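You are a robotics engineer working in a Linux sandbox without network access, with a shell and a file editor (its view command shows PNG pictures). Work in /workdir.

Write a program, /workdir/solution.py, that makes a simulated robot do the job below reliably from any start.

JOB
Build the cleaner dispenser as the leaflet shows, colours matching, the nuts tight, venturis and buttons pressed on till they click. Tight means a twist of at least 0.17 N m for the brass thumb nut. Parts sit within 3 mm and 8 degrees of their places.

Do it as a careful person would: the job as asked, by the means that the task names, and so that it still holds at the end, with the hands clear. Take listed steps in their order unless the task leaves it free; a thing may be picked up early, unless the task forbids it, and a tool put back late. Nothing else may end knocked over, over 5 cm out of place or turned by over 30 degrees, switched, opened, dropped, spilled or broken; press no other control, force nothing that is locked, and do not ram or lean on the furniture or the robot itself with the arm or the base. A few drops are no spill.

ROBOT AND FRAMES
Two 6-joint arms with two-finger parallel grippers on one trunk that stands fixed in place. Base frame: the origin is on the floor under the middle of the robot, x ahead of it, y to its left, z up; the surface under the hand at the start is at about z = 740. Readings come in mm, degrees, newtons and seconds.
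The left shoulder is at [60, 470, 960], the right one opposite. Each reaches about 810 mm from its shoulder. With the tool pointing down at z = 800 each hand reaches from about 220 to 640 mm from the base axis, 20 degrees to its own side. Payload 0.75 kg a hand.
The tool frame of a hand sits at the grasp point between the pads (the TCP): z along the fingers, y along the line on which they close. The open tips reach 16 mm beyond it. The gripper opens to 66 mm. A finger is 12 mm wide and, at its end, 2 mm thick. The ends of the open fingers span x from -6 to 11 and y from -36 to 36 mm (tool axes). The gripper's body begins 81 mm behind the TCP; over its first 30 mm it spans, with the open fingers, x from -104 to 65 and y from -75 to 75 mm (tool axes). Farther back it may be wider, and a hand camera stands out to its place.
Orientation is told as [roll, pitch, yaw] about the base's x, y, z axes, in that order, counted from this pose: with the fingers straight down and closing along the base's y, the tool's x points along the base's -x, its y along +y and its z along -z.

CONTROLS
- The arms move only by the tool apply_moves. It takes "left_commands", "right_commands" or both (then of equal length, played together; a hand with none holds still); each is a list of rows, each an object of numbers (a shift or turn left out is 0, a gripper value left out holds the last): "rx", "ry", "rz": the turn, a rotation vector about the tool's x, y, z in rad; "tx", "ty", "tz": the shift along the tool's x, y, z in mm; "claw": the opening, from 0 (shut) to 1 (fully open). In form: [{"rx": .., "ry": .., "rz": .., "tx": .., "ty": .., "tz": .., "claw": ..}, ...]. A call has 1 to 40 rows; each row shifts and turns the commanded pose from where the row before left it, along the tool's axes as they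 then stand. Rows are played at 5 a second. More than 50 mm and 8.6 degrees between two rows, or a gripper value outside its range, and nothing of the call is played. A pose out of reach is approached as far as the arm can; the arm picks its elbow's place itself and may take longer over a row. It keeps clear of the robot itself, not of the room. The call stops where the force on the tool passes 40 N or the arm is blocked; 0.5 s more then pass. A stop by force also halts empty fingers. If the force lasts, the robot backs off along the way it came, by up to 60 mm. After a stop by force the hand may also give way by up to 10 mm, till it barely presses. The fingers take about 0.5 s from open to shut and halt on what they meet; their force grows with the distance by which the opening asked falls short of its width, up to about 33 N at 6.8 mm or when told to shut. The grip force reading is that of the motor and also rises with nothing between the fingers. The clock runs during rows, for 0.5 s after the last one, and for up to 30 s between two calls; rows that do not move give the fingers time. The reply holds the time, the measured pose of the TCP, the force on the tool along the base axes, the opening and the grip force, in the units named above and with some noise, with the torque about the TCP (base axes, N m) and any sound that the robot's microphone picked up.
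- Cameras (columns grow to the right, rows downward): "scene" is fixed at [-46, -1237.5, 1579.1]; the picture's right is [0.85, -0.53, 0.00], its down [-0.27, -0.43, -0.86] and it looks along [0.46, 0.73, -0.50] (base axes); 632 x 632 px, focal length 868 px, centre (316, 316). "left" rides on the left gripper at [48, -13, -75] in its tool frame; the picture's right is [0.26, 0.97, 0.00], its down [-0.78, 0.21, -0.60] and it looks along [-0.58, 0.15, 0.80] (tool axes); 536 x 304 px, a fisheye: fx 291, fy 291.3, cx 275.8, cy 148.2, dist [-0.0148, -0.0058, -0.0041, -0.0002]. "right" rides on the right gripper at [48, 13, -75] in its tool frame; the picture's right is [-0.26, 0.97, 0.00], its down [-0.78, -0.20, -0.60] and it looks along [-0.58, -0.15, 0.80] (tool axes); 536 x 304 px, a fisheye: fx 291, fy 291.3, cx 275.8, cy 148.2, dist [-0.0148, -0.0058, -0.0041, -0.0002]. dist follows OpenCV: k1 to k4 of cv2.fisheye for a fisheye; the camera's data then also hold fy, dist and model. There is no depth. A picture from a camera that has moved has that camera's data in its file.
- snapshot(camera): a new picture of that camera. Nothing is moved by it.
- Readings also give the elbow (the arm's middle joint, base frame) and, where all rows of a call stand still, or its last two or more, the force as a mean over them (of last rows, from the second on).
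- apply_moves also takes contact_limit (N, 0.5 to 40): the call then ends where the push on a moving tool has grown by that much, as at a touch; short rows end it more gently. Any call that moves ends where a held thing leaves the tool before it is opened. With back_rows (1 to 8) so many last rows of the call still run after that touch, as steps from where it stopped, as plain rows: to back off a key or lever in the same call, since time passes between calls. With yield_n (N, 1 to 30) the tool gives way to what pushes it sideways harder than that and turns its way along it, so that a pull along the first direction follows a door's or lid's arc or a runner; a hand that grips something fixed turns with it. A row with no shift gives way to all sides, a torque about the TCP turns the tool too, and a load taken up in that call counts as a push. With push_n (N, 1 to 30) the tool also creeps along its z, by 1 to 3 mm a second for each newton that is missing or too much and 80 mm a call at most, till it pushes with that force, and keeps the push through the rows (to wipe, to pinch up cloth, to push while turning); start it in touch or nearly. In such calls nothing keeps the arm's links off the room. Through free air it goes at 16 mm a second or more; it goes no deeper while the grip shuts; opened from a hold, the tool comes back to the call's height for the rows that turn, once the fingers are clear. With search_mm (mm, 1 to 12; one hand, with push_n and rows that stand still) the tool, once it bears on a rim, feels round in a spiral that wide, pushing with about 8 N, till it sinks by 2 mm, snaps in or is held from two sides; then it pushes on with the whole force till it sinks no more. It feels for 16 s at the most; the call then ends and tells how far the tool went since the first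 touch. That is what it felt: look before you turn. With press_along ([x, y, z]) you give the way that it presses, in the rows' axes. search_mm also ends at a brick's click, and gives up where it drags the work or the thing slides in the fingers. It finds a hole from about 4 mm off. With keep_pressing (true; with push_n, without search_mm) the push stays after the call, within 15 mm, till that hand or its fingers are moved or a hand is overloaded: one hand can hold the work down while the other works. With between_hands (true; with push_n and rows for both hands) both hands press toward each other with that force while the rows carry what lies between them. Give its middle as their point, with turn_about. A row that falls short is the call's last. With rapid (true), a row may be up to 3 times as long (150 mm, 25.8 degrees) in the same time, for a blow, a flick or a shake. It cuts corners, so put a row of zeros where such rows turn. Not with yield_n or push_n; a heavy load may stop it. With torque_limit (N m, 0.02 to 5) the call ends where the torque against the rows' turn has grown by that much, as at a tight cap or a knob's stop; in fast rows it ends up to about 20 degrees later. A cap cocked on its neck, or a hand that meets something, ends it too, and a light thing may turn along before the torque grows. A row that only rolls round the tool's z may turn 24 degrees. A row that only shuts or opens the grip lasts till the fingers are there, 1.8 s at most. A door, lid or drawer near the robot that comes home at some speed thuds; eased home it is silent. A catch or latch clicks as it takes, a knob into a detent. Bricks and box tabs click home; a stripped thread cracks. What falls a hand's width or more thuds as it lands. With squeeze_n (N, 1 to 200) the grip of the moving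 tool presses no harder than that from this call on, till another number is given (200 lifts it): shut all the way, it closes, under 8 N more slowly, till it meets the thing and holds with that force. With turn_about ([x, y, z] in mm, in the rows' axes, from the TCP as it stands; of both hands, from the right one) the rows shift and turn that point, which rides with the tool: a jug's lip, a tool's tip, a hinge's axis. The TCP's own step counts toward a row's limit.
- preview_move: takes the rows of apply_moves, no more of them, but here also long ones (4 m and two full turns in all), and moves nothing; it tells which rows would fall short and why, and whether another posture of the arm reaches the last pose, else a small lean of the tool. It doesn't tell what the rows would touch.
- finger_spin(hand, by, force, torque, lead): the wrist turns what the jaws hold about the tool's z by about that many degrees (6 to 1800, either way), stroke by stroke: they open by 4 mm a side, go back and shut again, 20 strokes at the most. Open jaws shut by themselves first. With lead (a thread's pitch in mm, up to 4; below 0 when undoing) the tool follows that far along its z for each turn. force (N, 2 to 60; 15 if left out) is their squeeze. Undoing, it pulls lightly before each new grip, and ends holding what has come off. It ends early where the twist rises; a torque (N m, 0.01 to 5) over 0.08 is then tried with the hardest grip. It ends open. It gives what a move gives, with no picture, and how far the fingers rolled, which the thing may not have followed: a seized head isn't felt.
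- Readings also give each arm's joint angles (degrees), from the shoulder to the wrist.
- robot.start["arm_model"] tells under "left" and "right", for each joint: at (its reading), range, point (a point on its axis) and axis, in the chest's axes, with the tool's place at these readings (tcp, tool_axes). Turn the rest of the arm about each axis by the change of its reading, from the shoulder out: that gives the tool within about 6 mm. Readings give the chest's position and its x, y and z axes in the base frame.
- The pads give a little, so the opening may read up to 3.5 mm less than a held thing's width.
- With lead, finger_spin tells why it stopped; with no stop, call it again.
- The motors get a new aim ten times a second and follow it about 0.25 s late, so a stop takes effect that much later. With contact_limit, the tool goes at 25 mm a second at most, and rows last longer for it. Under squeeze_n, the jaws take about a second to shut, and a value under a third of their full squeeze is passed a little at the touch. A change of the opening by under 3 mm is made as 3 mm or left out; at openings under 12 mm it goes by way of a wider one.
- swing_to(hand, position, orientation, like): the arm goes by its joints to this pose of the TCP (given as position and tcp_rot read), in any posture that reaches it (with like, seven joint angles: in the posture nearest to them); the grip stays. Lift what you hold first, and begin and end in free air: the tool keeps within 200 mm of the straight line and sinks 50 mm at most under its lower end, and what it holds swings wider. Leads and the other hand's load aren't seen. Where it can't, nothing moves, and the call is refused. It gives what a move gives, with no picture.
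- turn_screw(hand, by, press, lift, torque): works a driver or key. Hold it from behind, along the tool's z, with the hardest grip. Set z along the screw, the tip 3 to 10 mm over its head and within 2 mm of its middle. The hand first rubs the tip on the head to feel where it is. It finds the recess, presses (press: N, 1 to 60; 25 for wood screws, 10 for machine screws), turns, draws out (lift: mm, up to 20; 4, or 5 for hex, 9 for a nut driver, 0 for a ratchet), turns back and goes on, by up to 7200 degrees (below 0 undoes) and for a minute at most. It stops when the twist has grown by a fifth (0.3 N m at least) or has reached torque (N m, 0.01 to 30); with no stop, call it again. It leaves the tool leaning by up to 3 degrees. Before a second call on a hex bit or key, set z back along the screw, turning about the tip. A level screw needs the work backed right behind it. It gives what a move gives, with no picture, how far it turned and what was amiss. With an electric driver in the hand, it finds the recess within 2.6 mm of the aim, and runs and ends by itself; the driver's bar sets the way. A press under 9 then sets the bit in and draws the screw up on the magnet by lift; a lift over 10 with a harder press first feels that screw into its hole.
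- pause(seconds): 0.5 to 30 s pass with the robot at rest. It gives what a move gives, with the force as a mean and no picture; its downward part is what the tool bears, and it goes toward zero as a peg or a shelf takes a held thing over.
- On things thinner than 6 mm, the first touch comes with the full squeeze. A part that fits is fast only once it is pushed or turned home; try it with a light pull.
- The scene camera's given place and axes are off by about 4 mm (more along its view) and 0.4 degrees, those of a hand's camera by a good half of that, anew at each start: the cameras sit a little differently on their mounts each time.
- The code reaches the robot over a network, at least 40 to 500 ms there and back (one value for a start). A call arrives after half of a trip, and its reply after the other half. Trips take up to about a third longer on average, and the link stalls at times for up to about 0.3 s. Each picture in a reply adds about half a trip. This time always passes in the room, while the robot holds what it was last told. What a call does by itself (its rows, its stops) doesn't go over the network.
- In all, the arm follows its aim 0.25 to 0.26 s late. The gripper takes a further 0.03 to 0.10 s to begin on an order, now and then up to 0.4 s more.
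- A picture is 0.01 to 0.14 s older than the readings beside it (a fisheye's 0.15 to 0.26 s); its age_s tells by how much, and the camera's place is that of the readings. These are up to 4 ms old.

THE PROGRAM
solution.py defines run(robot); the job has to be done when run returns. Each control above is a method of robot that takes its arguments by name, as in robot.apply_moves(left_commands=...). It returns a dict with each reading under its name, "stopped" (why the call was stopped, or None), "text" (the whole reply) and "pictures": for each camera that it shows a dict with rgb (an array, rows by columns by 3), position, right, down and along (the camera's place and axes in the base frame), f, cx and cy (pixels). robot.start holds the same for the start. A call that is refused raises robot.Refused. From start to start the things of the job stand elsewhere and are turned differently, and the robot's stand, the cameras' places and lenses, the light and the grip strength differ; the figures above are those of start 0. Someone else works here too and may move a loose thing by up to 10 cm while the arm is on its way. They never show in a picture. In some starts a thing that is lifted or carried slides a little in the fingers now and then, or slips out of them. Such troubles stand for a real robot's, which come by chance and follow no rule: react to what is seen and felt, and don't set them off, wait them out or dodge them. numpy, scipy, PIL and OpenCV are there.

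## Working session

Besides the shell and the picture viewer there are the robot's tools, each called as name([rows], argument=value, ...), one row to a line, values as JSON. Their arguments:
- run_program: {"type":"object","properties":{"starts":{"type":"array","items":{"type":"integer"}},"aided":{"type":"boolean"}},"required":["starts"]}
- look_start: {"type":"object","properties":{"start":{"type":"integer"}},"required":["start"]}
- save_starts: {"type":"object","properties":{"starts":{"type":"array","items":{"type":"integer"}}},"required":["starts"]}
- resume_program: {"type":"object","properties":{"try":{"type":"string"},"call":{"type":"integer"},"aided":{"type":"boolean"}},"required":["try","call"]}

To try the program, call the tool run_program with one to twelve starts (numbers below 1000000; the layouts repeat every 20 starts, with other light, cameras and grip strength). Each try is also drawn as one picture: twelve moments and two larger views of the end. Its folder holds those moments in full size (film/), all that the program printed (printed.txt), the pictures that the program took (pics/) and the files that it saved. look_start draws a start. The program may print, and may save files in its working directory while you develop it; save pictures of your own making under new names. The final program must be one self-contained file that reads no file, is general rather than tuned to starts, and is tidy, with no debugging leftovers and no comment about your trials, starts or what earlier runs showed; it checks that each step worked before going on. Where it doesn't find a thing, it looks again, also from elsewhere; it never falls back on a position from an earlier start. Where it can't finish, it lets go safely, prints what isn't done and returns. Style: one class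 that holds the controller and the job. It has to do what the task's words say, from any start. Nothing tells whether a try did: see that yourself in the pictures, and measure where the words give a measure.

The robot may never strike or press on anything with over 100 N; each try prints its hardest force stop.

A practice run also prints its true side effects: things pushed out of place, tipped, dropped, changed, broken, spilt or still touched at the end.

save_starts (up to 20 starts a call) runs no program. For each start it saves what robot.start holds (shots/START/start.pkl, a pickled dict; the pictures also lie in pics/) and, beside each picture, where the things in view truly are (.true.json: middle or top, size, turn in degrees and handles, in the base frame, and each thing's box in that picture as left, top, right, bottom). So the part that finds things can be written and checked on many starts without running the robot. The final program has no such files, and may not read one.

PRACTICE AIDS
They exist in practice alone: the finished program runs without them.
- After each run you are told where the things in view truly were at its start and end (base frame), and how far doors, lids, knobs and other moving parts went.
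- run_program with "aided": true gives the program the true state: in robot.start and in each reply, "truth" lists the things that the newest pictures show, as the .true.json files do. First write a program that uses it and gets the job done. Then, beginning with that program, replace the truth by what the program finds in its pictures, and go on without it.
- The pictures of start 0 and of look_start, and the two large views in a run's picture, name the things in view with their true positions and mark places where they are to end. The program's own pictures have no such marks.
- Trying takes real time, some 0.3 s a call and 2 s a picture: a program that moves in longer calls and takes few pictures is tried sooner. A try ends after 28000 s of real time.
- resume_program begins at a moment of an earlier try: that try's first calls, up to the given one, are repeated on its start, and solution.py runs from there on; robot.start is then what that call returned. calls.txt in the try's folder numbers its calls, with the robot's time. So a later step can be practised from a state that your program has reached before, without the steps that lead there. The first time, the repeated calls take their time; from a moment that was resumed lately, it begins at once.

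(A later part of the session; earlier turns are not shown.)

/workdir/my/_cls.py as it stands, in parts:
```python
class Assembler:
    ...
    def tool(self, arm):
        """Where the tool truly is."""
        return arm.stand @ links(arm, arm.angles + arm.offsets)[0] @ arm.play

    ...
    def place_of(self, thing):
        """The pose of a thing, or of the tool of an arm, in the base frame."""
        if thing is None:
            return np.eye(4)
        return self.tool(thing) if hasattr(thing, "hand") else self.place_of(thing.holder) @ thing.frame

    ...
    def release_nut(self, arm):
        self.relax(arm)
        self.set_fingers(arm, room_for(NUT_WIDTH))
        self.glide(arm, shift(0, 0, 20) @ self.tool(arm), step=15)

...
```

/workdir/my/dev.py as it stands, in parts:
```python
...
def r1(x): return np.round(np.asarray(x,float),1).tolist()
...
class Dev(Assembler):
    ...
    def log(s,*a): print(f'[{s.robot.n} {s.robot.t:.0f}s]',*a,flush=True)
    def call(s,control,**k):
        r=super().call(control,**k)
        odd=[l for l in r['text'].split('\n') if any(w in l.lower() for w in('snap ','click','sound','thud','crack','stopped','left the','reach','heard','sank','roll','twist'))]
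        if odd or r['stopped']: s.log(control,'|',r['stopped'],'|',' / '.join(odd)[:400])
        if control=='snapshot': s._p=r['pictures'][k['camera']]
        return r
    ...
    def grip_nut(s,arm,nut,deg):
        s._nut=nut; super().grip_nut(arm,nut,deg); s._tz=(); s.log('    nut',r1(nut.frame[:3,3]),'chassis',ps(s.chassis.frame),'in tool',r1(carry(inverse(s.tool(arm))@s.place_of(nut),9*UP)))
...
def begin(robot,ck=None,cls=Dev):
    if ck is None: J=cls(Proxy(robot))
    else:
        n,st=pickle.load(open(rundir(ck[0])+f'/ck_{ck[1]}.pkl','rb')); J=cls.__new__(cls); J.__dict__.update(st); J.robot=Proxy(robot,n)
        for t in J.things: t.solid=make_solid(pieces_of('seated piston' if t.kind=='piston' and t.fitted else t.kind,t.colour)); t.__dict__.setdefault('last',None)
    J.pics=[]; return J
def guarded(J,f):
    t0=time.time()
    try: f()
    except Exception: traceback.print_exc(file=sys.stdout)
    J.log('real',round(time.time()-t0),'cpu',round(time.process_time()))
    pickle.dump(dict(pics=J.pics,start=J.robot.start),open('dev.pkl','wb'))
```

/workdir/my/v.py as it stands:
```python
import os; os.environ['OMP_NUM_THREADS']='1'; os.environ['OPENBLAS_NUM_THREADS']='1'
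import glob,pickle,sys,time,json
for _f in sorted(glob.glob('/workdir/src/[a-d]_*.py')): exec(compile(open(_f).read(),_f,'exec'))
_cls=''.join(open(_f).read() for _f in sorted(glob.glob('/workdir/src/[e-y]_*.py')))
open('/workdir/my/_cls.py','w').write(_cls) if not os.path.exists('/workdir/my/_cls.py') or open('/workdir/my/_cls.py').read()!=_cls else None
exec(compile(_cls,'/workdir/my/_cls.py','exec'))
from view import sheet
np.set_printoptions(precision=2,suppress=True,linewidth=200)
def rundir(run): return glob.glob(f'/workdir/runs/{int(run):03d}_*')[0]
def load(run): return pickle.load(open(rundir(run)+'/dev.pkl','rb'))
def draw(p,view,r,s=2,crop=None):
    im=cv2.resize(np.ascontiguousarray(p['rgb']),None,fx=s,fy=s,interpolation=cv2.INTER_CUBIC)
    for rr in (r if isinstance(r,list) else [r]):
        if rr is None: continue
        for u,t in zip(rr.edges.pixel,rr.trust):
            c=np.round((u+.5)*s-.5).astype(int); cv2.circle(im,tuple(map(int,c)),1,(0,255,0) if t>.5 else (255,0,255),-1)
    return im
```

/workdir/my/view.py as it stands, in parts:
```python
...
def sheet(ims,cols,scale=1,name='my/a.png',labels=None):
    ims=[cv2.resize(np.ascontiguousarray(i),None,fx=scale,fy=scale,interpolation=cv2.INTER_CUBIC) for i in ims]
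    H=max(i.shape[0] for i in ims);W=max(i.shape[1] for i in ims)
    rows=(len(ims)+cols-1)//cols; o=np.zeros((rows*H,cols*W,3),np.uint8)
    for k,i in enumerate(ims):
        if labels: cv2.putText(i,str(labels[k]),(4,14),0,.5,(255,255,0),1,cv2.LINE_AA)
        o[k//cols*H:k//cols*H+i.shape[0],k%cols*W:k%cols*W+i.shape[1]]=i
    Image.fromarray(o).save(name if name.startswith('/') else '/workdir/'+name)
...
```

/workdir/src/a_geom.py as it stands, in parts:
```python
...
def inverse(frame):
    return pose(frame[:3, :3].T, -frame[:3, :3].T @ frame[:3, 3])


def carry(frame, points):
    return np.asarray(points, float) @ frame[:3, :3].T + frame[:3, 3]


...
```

```bash
cd /workdir; grep -v "settle miss \[[^r]*$" runs/039*/printed.txt | cut -c1-150
```

```text
[644 1167s]   see 0 chassis steel (0.62, 253, 0.9) d(tool) [-0.5, -0.1, 0.1]
[647 1173s]   see 1 nut brass (0.7, 35, 1.2) d(tool) [1.2, -0.0, -0.8]
[651 1179s]     nut [-109.9, 47.0, 54.1] chassis [293.8, -73.0, 740.0, -85.6, 0.0] in tool [4.6, 0.1, 11.1]
[652 1189s]     turned to -158.0 lim 0.17 Tz 0.11 open 23.3 in tool [4.4, 0.5, 10.5] [1.2, -4.4, -1.0]
[659 1202s]   see 2 nut brass (0.7, 36, 0.2) d(tool) [0.1, -0.5, 0.3]
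[663 1208s]     nut [-109.9, 47.0, 53.9] chassis [294.1, -73.0, 740.0, -85.7, 0.0] in tool [4.2, -0.1, 11.3]
[664 1219s]     turned to -158.3 lim 0.17 Tz 0.12 open 23.5 in tool [4.2, 0.4, 10.4] [1.4, -3.7, -1.4]
[671 1232s]   see 3 nut brass (0.72, 36, 0.4) d(tool) [0.2, 0.0, 0.8]
[675 1238s]     nut [-109.9, 47.0, 53.2] chassis [294.1, -73.1, 740.0, -85.7, 0.0] in tool [2.8, -0.1, 11.3]
[676 1247s]     turned to -158.2 lim 0.17 Tz 0.13 open 23.8 in tool [2.8, 0.6, 10.6] [2.1, -2.4, -1.5]
[683 1260s]   see 4 nut brass (0.68, 34, 0.6) d(tool) [0.1, -0.5, 0.9]
[687 1266s]     nut [-109.9, 47.0, 52.4] chassis [294.3, -73.1, 740.0, -85.8, 0.0] in tool [3.4, -0.3, 11.5]
[688 1276s]     turned to -158.1 lim 0.17 Tz 0.13 open 23.6 in tool [3.5, 0.4, 10.6] [0.0, -0.1, -3.5]
[695 1289s]   see 5 nut brass (0.65, 33, 0.4) d(tool) [0.0, -0.2, 0.8]
[699 1295s]     nut [-109.9, 47.0, 51.7] chassis [294.5, -73.0, 740.0, -85.8, 0.0] in tool [3.2, -0.3, 11.8]
[700 1304s]     turned to -158.3 lim 0.17 Tz 0.12 open 23.3 in tool [3.2, 0.6, 11.0] [1.4, -2.4, 0.0]
[707 1318s]   see 6 nut brass (0.67, 33, 0.5) d(tool) [0.4, -0.0, 0.8]
[711 1324s]     nut [-109.9, 47.0, 50.9] chassis [294.5, -73.3, 740.0, -85.9, 0.0] in tool [3.8, 0.1, 12.0]
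[712 1334s]     turned to -158.2 lim 0.17 Tz 0.15 open 23.4 in tool [3.5, 0.6, 10.9] [0.5, -2.0, -1.3]
[719 1348s]   see 7 nut brass (0.62, 31, 0.6) d(tool) [-0.0, -0.3, 1.0]
[723 1354s]     nut [-109.9, 47.0, 50.1] chassis [294.7, -73.2, 740.0, -85.9, 0.0] in tool [3.3, 0.2, 11.8]
[724 1363s] apply_moves | stopped in row 30 (left hand): the torque grew by the amount asked; the commanded pose is now the measured one | stopped in 
[724 1363s]     turned to -69.1 lim 0.17 Tz -0.3 open 23.8 in tool [1.4, 0.8, 11.0] [3.2, -3.5, 2.9]
[731 1372s]   see 8 nut brass (0.71, 42, 2.8) d(tool) [1.8, 0.5, 1.3]
[735 1378s]     nut [-109.9, 47.0, 48.9] chassis [294.5, -71.8, 740.0, -85.7, 0.0] in tool [5.4, -0.3, 12.3]
[757 1407s]     TWIST 0.22 (0.23, 0.33, 0.26, 0.24, 0.16, 0.2, 0.27, 0.25, 0.26, -0.15)
     T dispenser chassis [292.0, -62.0, 771.0] [740.0, 803.0] -86.0 0
[757 1407s] CHECKPOINT nuts
[758 1412s] pick right spring wire [466.6, -245.6, 740.0, -0.0, 0.0] tilt 0 w 16.4 cost 0.0
[762 1419s]   see 9 spring wire (0.75, 41, 0.2) d(tool) [-0.1, -0.5, 0.1]
[766 1426s]   held 15.4 pt [4.0, 0.0, 11.9]
[769 1433s]     settle miss [0.0, 0.8, 1.7] rel [-0.8, 0.1, 43.9, 3.3, 4.6, 0.1]
[770 1433s]   see 10 spring wire (0.59, 25, 0.7) d(tool) [-0.4, -0.3, 0.8]
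[770 1433s]   see 10 chassis steel (0.43, 67, 2.5) d(tool) [0.3, 0.5, -0.4]
[773 1438s]     settle miss [0.7, -0.4, 0.4] rel [0.4, 0.6, 36.6, 2.5, 3.9, 0.0]
[776 1442s]     settle miss [0.3, -0.6, 0.4] rel [0.6, 0.3, 36.6, 2.7, 4.1, -0.1]
[778 1444s]     settle miss [-0.8, 0.5, 0.5] rel [-0.5, -0.8, 27.7, 1.9, 2.9, 0.1]
[780 1447s]     settle miss [-0.5, 0.3, 0.9] rel [-0.3, -0.5, -0.6, -0.2, -0.0, -0.0]
[780 1447s]   leaving [-0.3, -0.5, -0.6, -0.2, -0.0, -0.0]
[785 1454s]   see 11 chassis steel (0.56, 102, 2.1) d(tool) [0.2, -0.8, 0.1]
[785 1454s]   see 11 spring wire (0.74, 33, 0.8) d(tool) [-0.1, 0.7, 0.2]
[785 1454s]   left spring wire [-0.6, -0.2, -0.2, 2.2, 1.4, -0.0]
     T return spring [331.0, 1.0, 797.0] [786.0, 807.0] 101.0 0
     T return spring [362.0, -269.0, 751.0] [740.0, 761.0] 54.0 0
     T return spring [384.0, -339.0, 751.0] [740.0, 761.0] 129.0 0
[785 1454s] pick right spring wire [366.8, -270.6, 740.0, -0.1, 0.0] tilt 0 w 16.4 cost 0.0
[789 1462s]   see 12 spring wire (0.71, 39, 0.1) d(tool) [-0.0, 0.2, -0.1]
[793 1469s]   held 15.7 pt [3.5, 0.0, 11.3]
[796 1476s]     settle miss [0.7, 0.9, 1.5] rel [-0.9, 0.8, 43.8, 3.5, 4.5, 0.4]
[797 1476s]   see 13 spring wire (0.58, 23, 1.4) d(tool) [-0.3, -0.2, -0.2]
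[797 1476s]   see 13 chassis steel (0.58, 233, 0.7) d(tool) [-0.2, -0.2, -0.1]
[800 1481s]     settle miss [0.3, 0.0, 0.9] rel [-0.0, 0.3, 37.1, 3.0, 3.6, -0.1]
[802 1484s]     settle miss [0.3, 0.0, 0.2] rel [-0.0, 0.3, 27.4, 2.3, 2.8, -0.1]
[804 1486s]     settle miss [0.1, -0.2, 1.4] rel [0.2, 0.0, -0.1, -0.0, -0.1, -0.1]
[804 1486s]   leaving [0.2, 0.0, -0.1, -0.0, -0.1, -0.1]
[809 1493s]   see 14 chassis steel (0.54, 231, 0.6) d(tool) [0.1, -0.0, -0.0]
[809 1493s]   see 14 spring wire (0.67, 35, 0.7) d(tool) [0.3, -0.8, -0.2]
[809 1493s]   left spring wire [0.7, 0.8, 0.1, 2.5, 0.1, -0.0]
     T return spring [331.0, 1.0, 797.0] [786.0, 807.0] 101.0 0
     T return spring [337.0, -67.0, 797.0] [786.0, 807.0] 74.0 0
     T return spring [384.0, -339.0, 751.0] [740.0, 761.0] 129.0 0
[809 1493s] pick right spring wire [388.0, -340.7, 740.0, -0.0, 0.0] tilt 0 w 16.4 cost 0.0
[813 1502s]   see 15 spring wire (0.58, 33, 0.1) d(tool) [-0.2, -0.3, 0.0]
[820 1512s]   held 15.4 pt [3.8, 0.0, 11.8]
[823 1519s]     settle miss [0.6, 0.6, 1.9] rel [-0.7, 0.7, 44.1, 4.0, 4.4, -0.4]
[824 1519s]   see 16 spring wire (0.59, 24, 1.7) d(tool) [-0.3, -0.2, -0.4]
[824 1519s]   see 16 chassis steel (0.61, 329, 1.3) d(tool) [-0.5, 0.3, 0.1]
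[827 1524s]     settle miss [0.1, 1.1, 0.4] rel [-1.1, 0.2, 36.6, 3.3, 3.3, 0.2]
[830 1528s]     settle miss [-0.1, -0.1, -0.2] rel [0.1, -0.1, 36.0, 3.1, 3.2, -0.0]
[832 1530s]     settle miss [0.4, -0.3, -0.5] rel [0.4, 0.4, 26.7, 2.5, 2.5, 0.1]
[834 1533s]     settle miss [0.6, 0.1, 2.0] rel [-0.1, 0.7, 0.5, 0.2, 0.0, 0.0]
[834 1533s]   leaving [-0.1, 0.7, 0.5, 0.2, 0.0, 0.0]
[839 1540s]   see 17 chassis steel (0.59, 306, 0.4) d(tool) [0.0, -0.1, 0.2]
[839 1540s]   see 17 spring wire (0.62, 31, 2.4) d(tool) [-0.5, -0.3, -0.1]
[839 1540s]   left spring wire [-0.4, 0.7, 0.1, 0.6, 1.1, -0.0]
     T return spring [331.0, 1.0, 797.0] [786.0, 807.0] 101.0 0
     T return spring [337.0, -67.0, 797.0] [786.0, 807.0] 74.0 0
     T return spring [342.0, -134.0, 797.0] [786.0, 807.0] 162.0 0
[839 1540s] CHECKPOINT springs
[839 1540s] pick right button red [514.5, -386.1, 740.0, -0.0, 0.0] tilt 0 w 30.7 cost 0.0
[843 1548s]   see 18 button red (0.79, 62, 0.1) d(tool) [0.4, 0.1, 0.0]
[847 1555s]   held 29.9 pt [3.8, 0.0, 12.5]
[850 1564s]     settle miss [0.4, 0.2, 1.2] rel [-0.2, 0.5, 21.7, 1.7, 2.4, 0.1]
[851 1564s]   see 19 button red (0.69, 54, 1.1) d(tool) [0.4, 0.2, -0.1]
[851 1564s]   see 19 chassis steel (0.42, 64, 0.7) d(tool) [-0.3, -0.3, -0.0]
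[854 1569s]     settle miss [-0.5, 0.5, 1.0] rel [-0.6, -0.5, 15.5, 1.2, 1.7, 0.1]
[857 1572s]     settle miss [0.2, -0.1, -0.1] rel [0.1, 0.2, 14.4, 1.0, 1.8, 0.1]
[859 1575s]     settle miss [-0.2, 0.8, 0.3] rel [-0.8, -0.1, 5.8, 0.2, 0.5, 0.1]
[861 1577s]     settle miss [-0.2, 0.6, 3.3] rel [-0.7, -0.1, 1.8, 0.1, 0.2, 0.1]
[863 1580s]     press [0.8, -0.7, -1.0] [1.1, 2.1, 14.3]
[864 1581s] swing_to | None | heard: snap
[865 1582s]     press [-0.3, -0.9, -1.9] [-0.6, 1.4, 21.6]
[865 1582s]   leaving [0.5, -0.3, -0.0, 0.5, -0.4, 0.5]
[870 1589s]   see 20 chassis steel (0.57, 67, 1.6) d(tool) [0.3, -0.3, 0.3]
[870 1589s]   see 20 button red (0.8, 64, 2.1) d(tool) [0.1, -0.2, -0.8]
[870 1589s]   left button red [0.2, 0.0, 0.5, -0.6, -0.4, -0.0]
     T red piston [333.0, 1.0, 790.0] [760.0, 820.0] 93.0 0
     T return spring [332.0, 2.0, 797.0] [786.0, 807.0] 101.0 0
     T blue piston [337.0, -67.0, 790.0] [760.0, 820.0] 36.0 0
     T return spring [337.0, -67.0, 797.0] [786.0, 807.0] 74.0 0
     T green piston [342.0, -135.0, 790.0] [760.0, 820.0] 25.0 0
     T return spring [342.0, -134.0, 797.0] [786.0, 807.0] 162.0 0
     T red push button [333.0, 1.0, 817.0] [808.0, 826.0] 149.0 0
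     T blue push button [525.0, -281.0, 749.0] [740.0, 758.0] 76.0 0
[870 1589s] pick right button blue [529.5, -283.6, 740.0, 0.0, 0.0] tilt 0 w 30.7 cost 0.0
[874 1598s]   see 21 button blue (0.87, 69, 0.2) d(tool) [-0.0, 0.3, -0.2]
[878 1604s]   held 29.9 pt [4.0, 0.0, 12.3]
[881 1612s]     settle miss [-0.6, -0.4, -1.5] rel [0.4, -0.6, 19.0, 1.7, 2.0, 0.1]
[882 1612s]   see 22 button blue (0.73, 59, 0.5) d(tool) [0.1, 0.1, -0.0]
[882 1612s]   see 22 chassis steel (0.56, 223, 0.1) d(tool) [0.0, -0.1, -0.0]
[885 1618s]     settle miss [0.1, 0.4, 0.5] rel [-0.5, 0.1, 15.0, 1.3, 1.6, -0.1]
[887 1620s]     settle miss [-0.2, 0.0, -0.1] rel [-0.0, -0.2, 5.4, 0.4, 0.4, 0.0]
[889 1623s]     settle miss [0.3, 1.1, 3.1] rel [-1.1, 0.4, 1.6, 0.3, 0.3, 0.0]
[890 1624s] swing_to | None | heard: snap
[891 1625s]     press [-0.5, -1.0, -1.3] [1.9, 3.3, 15.2]
[891 1625s]   leaving [0.2, -0.0, 0.3, 0.5, -0.3, 0.5]
[896 1632s]   see 23 chassis steel (0.57, 174, 0.4) d(tool) [-0.1, -0.1, 0.1]
[896 1632s]   see 23 button blue (0.87, 69, 1.3) d(tool) [-0.2, -0.2, -0.4]
[896 1632s]   left button blue [0.0, 0.2, 0.4, -0.7, -0.2, 0.0]
     T red piston [333.0, 1.0, 790.0] [760.0, 820.0] 93.0 0
     T return spring [332.0, 2.0, 797.0] [786.0, 807.0] 101.0 0
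     T blue piston [338.0, -66.0, 790.0] [760.0, 820.0] 36.0 0
     T return spring [337.0, -67.0, 797.0] [786.0, 807.0] 73.0 0
     T green piston [342.0, -135.0, 790.0] [760.0, 820.0] 25.0 0
     T return spring [342.0, -134.0, 797.0] [786.0, 807.0] 162.0 0
     T red push button [333.0, 1.0, 817.0] [808.0, 826.0] 149.0 0
     T blue push button [338.0, -66.0, 817.0] [808.0, 826.0] 110.0 0
[896 1632s] pick right button green [437.1, -289.3, 740.0, -0.0, 0.0] tilt 0 w 30.7 cost 0.0
[900 1640s]   see 24 button green (0.82, 65, 0.2) d(tool) [0.6, 0.1, -0.1]
[904 1647s]   held 29.8 pt [3.6, 0.0, 11.7]
[907 1653s]     settle miss [0.2, 0.3, 0.4] rel [-0.4, 0.2, 20.9, 1.9, 1.9, -0.1]
[908 1653s]   see 25 button green (0.76, 59, 0.6) d(tool) [-0.2, 0.1, 0.3]
[908 1653s]   see 25 chassis steel (0.59, 301, 1.8) d(tool) [-0.3, 0.3, 0.1]
[911 1659s]     settle miss [-0.2, 0.2, -0.4] rel [-0.2, -0.2, 14.1, 1.4, 1.3, -0.0]
[913 1662s]     settle miss [0.3, -0.4, 0.4] rel [0.4, 0.3, 5.9, 0.7, 0.5, -0.0]
[915 1664s]     settle miss [0.7, 0.5, 3.0] rel [-0.5, 0.8, 1.5, 0.2, 0.1, -0.0]
[917 1667s]     press [0.3, -0.3, -0.8] [1.4, 2.1, 16.6]
[918 1668s] swing_to | None | heard: snap
[919 1669s]     press [-0.9, -1.3, -1.6] [-0.9, 0.3, 21.2]
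[919 1669s]   leaving [0.9, -0.1, -0.1, 0.3, -0.2, 0.5]
[924 1676s]   see 26 chassis steel (0.63, 276, 5.7) d(tool) [-0.9, -0.1, -0.1]
[924 1676s]   see 26 button green (0.86, 68, 2.4) d(tool) [-0.0, -0.5, -0.7]
[924 1676s]   left button green [0.3, 0.3, 0.6, -0.3, -0.1, -0.0]
     T red piston [333.0, 1.0, 790.0] [760.0, 820.0] 93.0 0
     T return spring [332.0, 2.0, 797.0] [786.0, 807.0] 101.0 0
     T blue piston [338.0, -66.0, 790.0] [760.0, 820.0] 36.0 0
     T return spring [337.0, -67.0, 797.0] [786.0, 807.0] 73.0 0
     T green piston [342.0, -134.0, 790.0] [760.0, 820.0] 26.0 0
     T return spring [342.0, -134.0, 797.0] [786.0, 807.0] 162.0 0
     T red push button [333.0, 1.0, 817.0] [808.0, 826.0] 149.0 0
     T blue push button [338.0, -66.0, 817.0] [808.0, 826.0] 110.0 0
[924 1676s] CHECKPOINT buttons
[924 1676s] real 904 cpu 21
```

```bash
cd /workdir
cat > solution.py <<'E'
import sys; sys.path.insert(0,'/workdir/my')
from dev import *
def run(robot):
    J=begin(robot,(39,'nuts')); J.verbose=1
    def f():
        arm=J.left; nut=[t for t in J.things if t.kind=='nut' and t.frame[0,3]<0][0]
        def rows(n,deg,lim):
            a=arm.angles[5]
            r=J.call('apply_moves',**{arm.hand+'_commands':[{'rz':np.radians(deg)}]*n},torque_limit=lim)
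            J.log('ROWS',n,deg,lim,'turned',r1(np.degrees(arm.angles[5]-a)),'Tz',arm.torque,'open',arm.opening,r[arm.hand+'_gripper_force'],'in tool',r1(carry(inverse(J.tool(arm))@J.place_of(nut),9*UP)))
        for lim,deg in ((.17,1),(.21,1),(.25,1),(.3,1),(.3,2.5),(.4,1)):
            J.grip_nut(arm,nut,0); rows(16,deg,lim); J.call('pause',seconds=1); J.log('after',arm.torque); J.release_nut(arm)
    guarded(J,f)
E
```

```text
(no output)
```

resume_program(try="039_start4", call=757, aided=true)

```text
start 4: the program ran to its end; ended at 1547 s after 78 calls; force stops 0; side effects: none; picture: runs/040_start4/film.png
truly, at the start (base frame, mm): dispenser chassis middle [520.0, -13.0, 771.0], turned -81.0 degrees; red piston middle [558.0, 241.0, 770.0], turned 121.0 degrees; yellow metering tip middle [705.0, 256.0, 758.0], turned 99.0 degrees; return spring middle [463.0, -244.0, 751.0], turned 70.0 degrees; blue piston middle [611.0, 349.0, 770.0], turned 93.0 degrees; purple metering tip middle [693.0, 335.0, 758.0], turned 99.0 degrees; return spring middle [376.0, -225.0, 751.0], turned 54.0 degrees; green piston middle [618.0, 216.0, 770.0], turned 65.0 degrees; orange metering tip middle [699.0, 296.0, 758.0], turned 99.0 degrees; return spring middle [384.0, -339.0, 751.0], turned 129.0 degrees; valve cover middle [693.0, -371.0, 747.0], turned -82.0 degrees; venturi middle [359.0, 134.0, 756.0], turned -51.0 degrees; red push button middle [510.0, -384.0, 749.0], turned 101.0 degrees; venturi middle [462.0, 236.0, 756.0], turned -111.0 degrees; blue push button middle [597.0, -285.0, 749.0], turned 76.0 degrees; venturi middle [503.0, 306.0, 756.0], turned -84.0 degrees
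truly, at the end (base frame, mm): dispenser chassis middle [292.0, -62.0, 771.0], turned -86.0 degrees; red piston middle [332.0, 1.0, 790.0], turned 95.0 degrees; yellow metering tip middle [276.0, -3.0, 785.0], turned 43.0 degrees; return spring middle [463.0, -244.0, 751.0], turned 70.0 degrees; blue piston middle [337.0, -67.0, 790.0], turned 36.0 degrees; purple metering tip middle [281.0, -71.0, 785.0], turned 28.0 degrees; return spring middle [362.0, -269.0, 751.0], turned 54.0 degrees; green piston middle [342.0, -135.0, 790.0], turned 25.0 degrees; orange metering tip middle [286.0, -138.0, 785.0], turned 43.0 degrees; return spring middle [384.0, -339.0, 751.0], turned 129.0 degrees; valve cover middle [338.0, -66.0, 778.0], turned -86.0 degrees; venturi middle [279.0, -139.0, 764.0], turned -86.0 degrees; red push button middle [510.0, -384.0, 749.0], turned 101.0 degrees; venturi middle [270.0, -3.0, 764.0], turned -86.0 degrees; blue push button middle [525.0, -281.0, 749.0], turned 76.0 degrees; venturi middle [275.0, -71.0, 764.0], turned -86.0 degrees
[764 1416s]     nut [-109.9, 47.0, 48.9] chassis [294.6, -71.6, 740.0, -85.7, 0.0] in tool [4.5, 0.0, 11.6]
[765 1421s] apply_moves | stopped in row 14 (left hand): the torque grew by the amount asked; the commanded pose is now the measured one | stopped in row 14 (left hand): the torque grew by the amount asked; the commanded pose is now the measured one
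[765 1421s] ROWS 16 1 0.17 turned -12.2 Tz [0.2, 0.06, 0.03] open 23.3 33.3 in tool [5.5, -0.3, 11.5]
[766 1423s] after [0.17, 0.16, 0.0]
[777 1438s]     nut [-109.9, 47.0, 48.8] chassis [294.5, -71.5, 740.0, -85.7, 0.0] in tool [4.8, -0.3, 11.8]
[778 1444s] apply_moves | stopped in row 15 (left hand): the torque grew by the amount asked; the commanded pose is now the measured one | stopped in row 15 (left hand): the torque grew by the amount asked; the commanded pose is now the measured one
[778 1444s] ROWS 16 1 0.21 turned -13.1 Tz [0.11, 0.0, 0.03] open 23.3 32.7 in tool [5.9, -0.4, 11.6]
[779 1446s] after [0.15, 0.14, 0.02]
[790 1461s]     nut [-109.9, 47.0, 48.8] chassis [294.5, -71.5, 740.0, -85.7, 0.0] in tool [4.3, -0.2, 11.8]
[791 1469s] apply_moves | stopped in row 16 (left hand): the torque grew by the amount asked; the commanded pose is now the measured one | stopped in row 16 (left hand): the torque grew by the amount asked; the commanded pose is now the measured one
[791 1469s] ROWS 16 1 0.25 turned -15.2 Tz [0.12, 0.23, -0.1] open 23.3 32.8 in tool [5.8, -0.5, 11.6]
[792 1471s] after [0.12, 0.29, -0.08]
[803 1486s]     nut [-109.9, 47.0, 48.7] chassis [294.6, -71.4, 740.0, -85.7, 0.0] in tool [4.2, -0.0, 11.6]
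[804 1492s] ROWS 16 1 0.3 turned -15.3 Tz [0.08, 0.18, 0.45] open 23.3 32.9 in tool [5.4, -0.2, 11.3]
[805 1494s] after [0.07, 0.25, 0.28]
[816 1509s]     nut [-109.9, 47.0, 48.7] chassis [294.7, -71.3, 740.0, -85.7, 0.0] in tool [3.8, -0.2, 11.8]
[817 1516s] ROWS 16 2.5 0.3 turned -39.7 Tz [0.04, 0.26, 0.25] open 23.4 33.2 in tool [6.0, -0.7, 11.9]
[818 1518s] after [0.15, 0.31, 0.21]
[829 1533s]     nut [-109.9, 47.0, 48.8] chassis [294.7, -71.3, 740.0, -85.7, 0.0] in tool [4.2, -0.2, 11.3]
[830 1539s] ROWS 16 1 0.4 turned -15.2 Tz [0.03, 0.1, 0.36] open 23.3 33.3 in tool [5.0, -0.4, 11.3]
[831 1540s] after [-0.05, 0.17, 0.29]
[835 1547s] real 252 cpu 2
```

```bash
cd /workdir; cat runs/040*/printed.txt | cut -c1-150; cd my; python3 - <<'E'
from dev import *
D=load(40); sheet([p['rgb'][45:135,230:320] for p in D['pics']],8,3)
E
```

```text
[764 1416s]     nut [-109.9, 47.0, 48.9] chassis [294.6, -71.6, 740.0, -85.7, 0.0] in tool [4.5, 0.0, 11.6]
[765 1421s] apply_moves | stopped in row 14 (left hand): the torque grew by the amount asked; the commanded pose is now the measured one | stopped in 
[765 1421s] ROWS 16 1 0.17 turned -12.2 Tz [0.2, 0.06, 0.03] open 23.3 33.3 in tool [5.5, -0.3, 11.5]
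[766 1423s] after [0.17, 0.16, 0.0]
[777 1438s]     nut [-109.9, 47.0, 48.8] chassis [294.5, -71.5, 740.0, -85.7, 0.0] in tool [4.8, -0.3, 11.8]
[778 1444s] apply_moves | stopped in row 15 (left hand): the torque grew by the amount asked; the commanded pose is now the measured one | stopped in 
[778 1444s] ROWS 16 1 0.21 turned -13.1 Tz [0.11, 0.0, 0.03] open 23.3 32.7 in tool [5.9, -0.4, 11.6]
[779 1446s] after [0.15, 0.14, 0.02]
[790 1461s]     nut [-109.9, 47.0, 48.8] chassis [294.5, -71.5, 740.0, -85.7, 0.0] in tool [4.3, -0.2, 11.8]
[791 1469s] apply_moves | stopped in row 16 (left hand): the torque grew by the amount asked; the commanded pose is now the measured one | stopped in 
[791 1469s] ROWS 16 1 0.25 turned -15.2 Tz [0.12, 0.23, -0.1] open 23.3 32.8 in tool [5.8, -0.5, 11.6]
[792 1471s] after [0.12, 0.29, -0.08]
[803 1486s]     nut [-109.9, 47.0, 48.7] chassis [294.6, -71.4, 740.0, -85.7, 0.0] in tool [4.2, -0.0, 11.6]
[804 1492s] ROWS 16 1 0.3 turned -15.3 Tz [0.08, 0.18, 0.45] open 23.3 32.9 in tool [5.4, -0.2, 11.3]
[805 1494s] after [0.07, 0.25, 0.28]
[816 1509s]     nut [-109.9, 47.0, 48.7] chassis [294.7, -71.3, 740.0, -85.7, 0.0] in tool [3.8, -0.2, 11.8]
[817 1516s] ROWS 16 2.5 0.3 turned -39.7 Tz [0.04, 0.26, 0.25] open 23.4 33.2 in tool [6.0, -0.7, 11.9]
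[818 1518s] after [0.15, 0.31, 0.21]
[829 1533s]     nut [-109.9, 47.0, 48.8] chassis [294.7, -71.3, 740.0, -85.7, 0.0] in tool [4.2, -0.2, 11.3]
[830 1539s] ROWS 16 1 0.4 turned -15.2 Tz [0.03, 0.1, 0.36] open 23.3 33.3 in tool [5.0, -0.4, 11.3]
[831 1540s] after [-0.05, 0.17, 0.29]
[835 1547s] real 252 cpu 2
```

View /workdir/my/a.png

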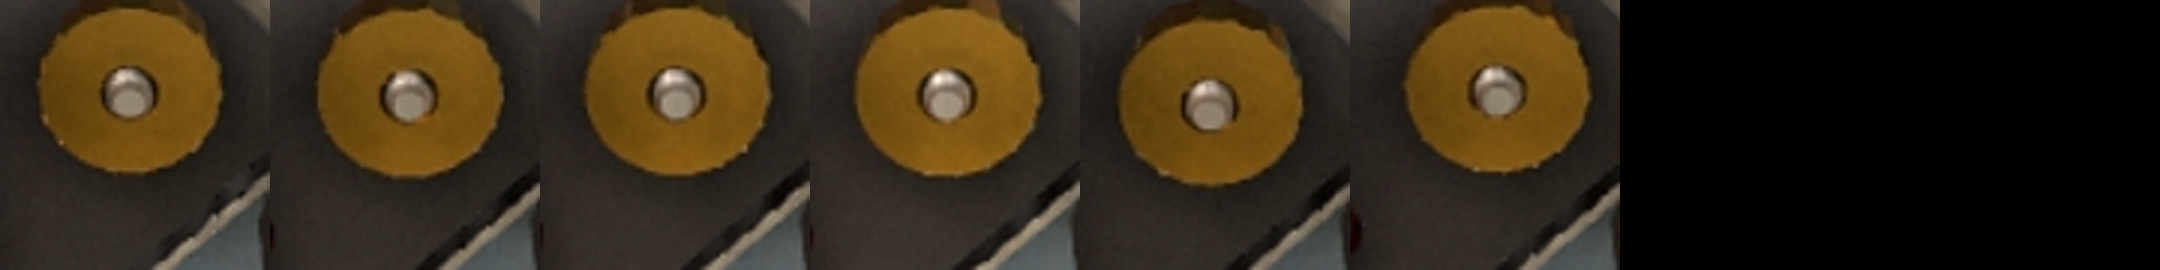

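```bash
cd /workdir; wc -l src/* my/dev.py; cat src/a_geom* src/b_parts*
```

```text
   97 src/a_geom.py
  139 src/b_parts.py
  360 src/c_vision.py
  145 src/d_arm.py
   74 src/d_grasp.py
  129 src/e_core.py
  277 src/f_sense.py
   65 src/g_plan.py
  137 src/h_handle.py
  103 src/i_job.py
  127 src/j_fit.py
   60 src/k_nut.py
   95 my/dev.py
 1808 total
from itertools import combinations, product
from types import SimpleNamespace

import cv2
import numpy as np
from scipy.spatial import cKDTree
from scipy.spatial.transform import Rotation

TABLE = 740.0
UP = np.array([0.0, 0.0, 1.0])
FINGERS_DOWN = np.diag([-1.0, 1.0, -1.0])
PICTURE_NOISE = [0.12, 0.12, 0.12, 0.06, 0.06, 0.06]


# ---------------------------------------------------------------- poses

def turn(vector):
    return cv2.Rodrigues(np.asarray(vector, float))[0]


def turn_vector(rotation):
    return Rotation.from_matrix(rotation).as_rotvec()


def about_z(degrees):
    return turn(UP * np.radians(degrees))


def pose(rotation, position):
    result = np.eye(4)
    result[:3, :3], result[:3, 3] = rotation, position
    return result


def shift(x, y, z):
    return pose(np.eye(3), [x, y, z])


def standing(x, y, yaw, z=TABLE):
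    return pose(about_z(yaw), [x, y, z])


def inverse(frame):
    return pose(frame[:3, :3].T, -frame[:3, :3].T @ frame[:3, 3])


def carry(frame, points):
    return np.asarray(points, float) @ frame[:3, :3].T + frame[:3, 3]


def twist_pose(twist):
    """The pose of a small shift (mm) and turn (rad)."""
    return pose(turn(twist[3:]), twist[:3])


def pose_twist(frame):
    return np.r_[frame[:3, 3], turn_vector(frame[:3, :3])]


def adjoint(frame):
    """Takes a twist from a frame's own axes and origin to those of its parent."""
    rotation = frame[:3, :3]
    result = np.kron(np.eye(2), rotation)
    result[:3, 3:] = np.cross(frame[:3, 3], rotation.T).T
    return result


def tool_axes(angles):
    return Rotation.from_euler("xyz", angles, degrees=True).as_matrix() @ FINGERS_DOWN


def unit(vector):
    vector = np.asarray(vector, float)
    return vector / (np.linalg.norm(vector, axis=-1, keepdims=True) + 1e-12)


def heading(vector):
    return float(np.degrees(np.arctan2(vector[1], vector[0])))


def wrap(degrees, period=360.0):
    return (degrees + period / 2) % period - period / 2


def angle_between(a, b):
    return float(np.degrees(np.arccos(np.clip(unit(a) @ unit(b), -1, 1))))


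def variances(spread):
    """The covariance of a twist whose parts are unsure by so many mm and degrees."""
    return np.diag(np.r_[spread[:3], np.radians(spread[3:])] ** 2)


def on_table(points):
    return (points[..., 0] > 190) & (points[..., 0] < 770) & (points[..., 1] > -650) & (points[..., 1] < 450)


# ---------------------------------------------------------------- the parts, in mm, standing on z = 0

COLOURS = {
    "table": (112, 134, 148), "steel": (142, 134, 120), "wall": (95, 90, 85), "stud": (190, 185, 175),
    "grey": (66, 64, 62), "hole": (20, 20, 20), "black": (50, 47, 45), "white": (200, 192, 180),
    "brass": (160, 112, 35), "red": (172, 48, 38), "blue": (48, 82, 150), "green": (52, 120, 60),
    "yellow": (205, 155, 30), "purple": (105, 48, 135), "orange": (200, 85, 28), "wire": (150, 148, 142),
    "port": (95, 88, 80), "knurl": (70, 58, 30)}
HUES = {"red": -29, "orange": 0, "yellow": 21, "green": 112, "blue": -175, "purple": -111}
CHANNELS = [(-68.0, "red", "yellow"), (0.0, "blue", "purple"), (68.0, "green", "orange")]
STUDS = (-110.0, 110.0)
VALVE_ROW, LABEL_ROW, VENTURI_ROW = 47.0, -69.9, -8.9
PLATE_TOP, VALVE_TOP = 9.0, 41.0


def block(colour, x, y, z, drawn=True):
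    return np.mean([x, y, z], 1), np.ptp([x, y, z], axis=1) / 2, (0, 0, 0), colour, drawn


def rod(colour, radius, span, at=(0, 0), axis=2, drawn=True):
    return (np.insert(np.array(at, float), axis, np.mean(span)), np.insert([radius * 1.0] * 2, axis, np.ptp(span) / 2),
            np.arange(3) != axis, colour, drawn)


def spot(colour, radius, z, at=(0, 0), layer=1):
    return rod(colour, radius, (z, z + 0.02 * layer), at)


def paint_of(colour):
    """The group of colours that a picture tells apart."""
    return "yellow" if colour in ("brass", "knurl") else colour if colour in HUES else "plain"


def skin_of(centre, half, across, gap):
    """Points on the surface of a piece, about a gap apart."""
    lines = [np.linspace(-1, 1, int(2 * size / gap) + 2) for size in half]
    if not across.any():
        points = np.array(list(product(*lines)))
        return centre + half * points[np.abs(points).max(1) == 1]
    axis = int(np.argmin(across))
    ring = np.linspace(0, 2 * np.pi, max(12, int(6 * half[axis - 1] / gap)), endpoint=False)
    levels = [(1, level) for level in lines[axis]] + [(0.5, -1), (0.5, 1)]
    return centre + half * np.vstack([np.insert(size * np.c_[np.cos(ring), np.sin(ring)], axis, level, 1) for size, level in levels])


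def make_solid(pieces):
    centre, half, across, names, drawn = (np.array(column) for column in zip(*pieces))
    low, high = (centre - half).min(0), (centre + half).max(0)
    across = across.astype(bool)
    shapes = list(zip(centre, half, across))
    skins = [skin_of(*shape, 8 if shape[1][:2].min() > 50 else 4) if shape[1].min() > 0.2 else np.empty((0, 3)) for shape in shapes]
    return SimpleNamespace(centre=centre, half=half, across=across, round=across.any(1), radius=(half * across).max(1),
                           colour=np.array([COLOURS[name] for name in names], float), drawn=drawn,
                           low=low, high=high, middle=(low + high) / 2, extent=np.linalg.norm(high - low) / 2,
                           hulls=[(paint_of(name), skin_of(*shape, 45)) for name, shape in zip(names, shapes)],
                           skin=np.vstack(skins))


def chassis_pieces():
    pieces = [block("steel", (-135, 135), (-83, 87), (6, PLATE_TOP), False),
              block("wall", (-135, 135), (84.5, 87), (PLATE_TOP, 30), False),
              rod("grey", 7.9, (-135.5, 110), (VALVE_ROW, 19), 0), rod("brass", 11, (-151, -135.5), (VALVE_ROW, 19), 0)]
    for x, colour, _ in CHANNELS:
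        at = (x, VALVE_ROW)
        pieces += [rod("grey", 19, (PLATE_TOP, VALVE_TOP), at), spot(colour, 18.5, VALVE_TOP, at),
                   spot("grey", 14.6, VALVE_TOP, at, 2), spot("hole", 12.5, VALVE_TOP, at, 3),
                   block(colour, (x - 28.65, x + 28.65), (LABEL_ROW - 9, LABEL_ROW + 9), (PLATE_TOP, PLATE_TOP + 0.05))]
        for (y, gap), side in product(((11.2, 7.6), (-28.7, 6.7)), (-1, 1)):
            pieces.append(block("black", (x + side * gap, x + side * (gap + 3)), (y - 3.25, y + 3.25), (PLATE_TOP, 24)))
    for x in STUDS:
        pieces += [rod("grey", 8.7, (PLATE_TOP, VALVE_TOP), (x, VALVE_ROW)), rod("stud", 2.95, (VALVE_TOP, 60), (x, VALVE_ROW))]
    return pieces


def pieces_of(kind, colour):
    return chassis_pieces() if kind == "chassis" else {
        "venturi": [block(colour, (-9.9, 9.9), (-15.8, 15.8), (0.7, 20)), rod(colour, 8.45, (20, 32)), spot("port", 4.3, 32),
                    rod(colour, 6.95, (15.8, 33.5), (0, 10.5), 1), rod(colour, 5.8, (-47, -15.8), (0, 10.5), 1)],
        "tip": [rod(colour, 3.9, (0, 12)), rod(colour, 7.5, (12.2, 22)), rod(colour, 3.9, (22, 31))],
        "piston": [rod(colour, 12, (0.5, 18.5)), rod(colour, 4.8, (18.5, 59.3))],
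        "seated piston": [spot(colour, 11.5, 21.1), rod(colour, 4.8, (21.1, 59.3))],
        "cover": [block(colour, (-125.8, 125.8), (-25.9, 25.9), (0, 14.5))]
                 + [spot("hole", 5.5, 14.5, (x, 0)) for x, _, _ in CHANNELS] + [spot("hole", 3.45, 14.5, (x, 0)) for x in STUDS],
        "nut": [rod("knurl", 6.5, (0, 4), drawn=False), rod("knurl", 11.9, (4, 13.6), drawn=False), spot(colour, 12, 13.6),
                spot("hole", 3.4, 13.6, layer=2)],
        "spring": [rod(colour, 8.2, (0, 21.5))],
        "button": [rod(colour, 15, (0.5, 8)), rod(colour, 15.35, (8, 16.6))],
        "rack": [block(colour, (-60, 60), (-18, 18), (0, 15))]}[kind]


def lying(degrees, axis, height):
    return pose(turn(np.eye(3)[axis] * np.radians(degrees)), height * UP)


def make_things(first_slot):
    valves = [colour for _, colour, _ in CHANNELS]
    stock = {"chassis": ["steel"], "rack": ["black"], "cover": ["black"], "venturi": ["white"] * 3, "piston": valves,
             "tip": [tip for _, _, tip in CHANNELS], "nut": ["brass"] * 2, "spring": ["wire"] * 3, "button": valves}
    things = [SimpleNamespace(kind=kind, colour=colour, solid=make_solid(pieces_of(kind, colour)), holder=None, frame=None,
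                              last=None, fitted=False) for kind, colours in stock.items() for colour in colours]
    for number, thing in enumerate(things):
        thing.slot = first_slot + 6 * number
    return things


ROUND_KINDS = ("tip", "piston", "nut", "spring", "button")
TUMBLED = {
    "venturi": [lying(90, 1, 10), lying(-90, 1, 10)], "tip": [lying(90, 1, 7.5)], "piston": [lying(90, 1, 12)],
    "spring": [lying(90, 1, 8.2)], "button": [lying(90, 1, 15.3), lying(180, 1, 17.5)],
    "nut": [lying(90, 1, 12), lying(180, 1, 14)]}


def table_spread(thing, frame):
    """How unsure the pose of a thing is that has just been found, or let go, on the table."""
    if frame[2, 2] > 0.9:
        return [3, 3, 1 if thing.kind == "tip" else 0.15, 0.1, 0.1, 0.1 if thing.kind in ROUND_KINDS else 5]
    return [3, 3, 1.5, 7, 7, 8]


FINGER_CONTOUR = [(16.92, 19.7, -25), (8.64, 0.37, 17.6), (-1.35, 0, 16.55), (-21.53, 5.54, -40)]
FINGER_HULLS = [
    FINGER_CONTOUR + [(-25, 7, -60), (19.6, 26, -40), (19.6, 5, -39), (10, 12, -70)],
    [(x, y, z) for y in (5, 25) for x, z in ((20, -39), (26, -42), (29.5, -48), (29, -54), (21, -60), (19, -80), (0, -80))]]


# How high each part sits on the chassis, and how high it is when it first meets what takes it.
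SEATS = {"venturi": (8, 23.5), "tip": (29, 40), "piston": (20, 41), "cover": (31.3, 70), "nut": (46, 63),
         "spring": (46.3, 79.5), "button": (68, 79.5)}
TRIAL_SHIFTS = [(0, 0), (0, 0), (0, -0.9), (0, 0.9), (1.3, 0), (-1.3, 0), (0, -1.7), (0, 1.7)]
PRESSING_FORCES = (10, 17, 23, 28, 32, 42)
LEFT_HAND_KINDS = ("venturi", "tip", "rack", "piston")
BUILD_PLACE = (295, -80)
DRAG_FORCE = 6.0
THREAD_LENGTH = 7.4
NUT_WIDTH = 24.0
STROKE = 162.0
SNUG, TIGHT, AMPLY_TIGHT, WRIST_FRICTION = 0.17, 0.21, 0.29, 0.11
```

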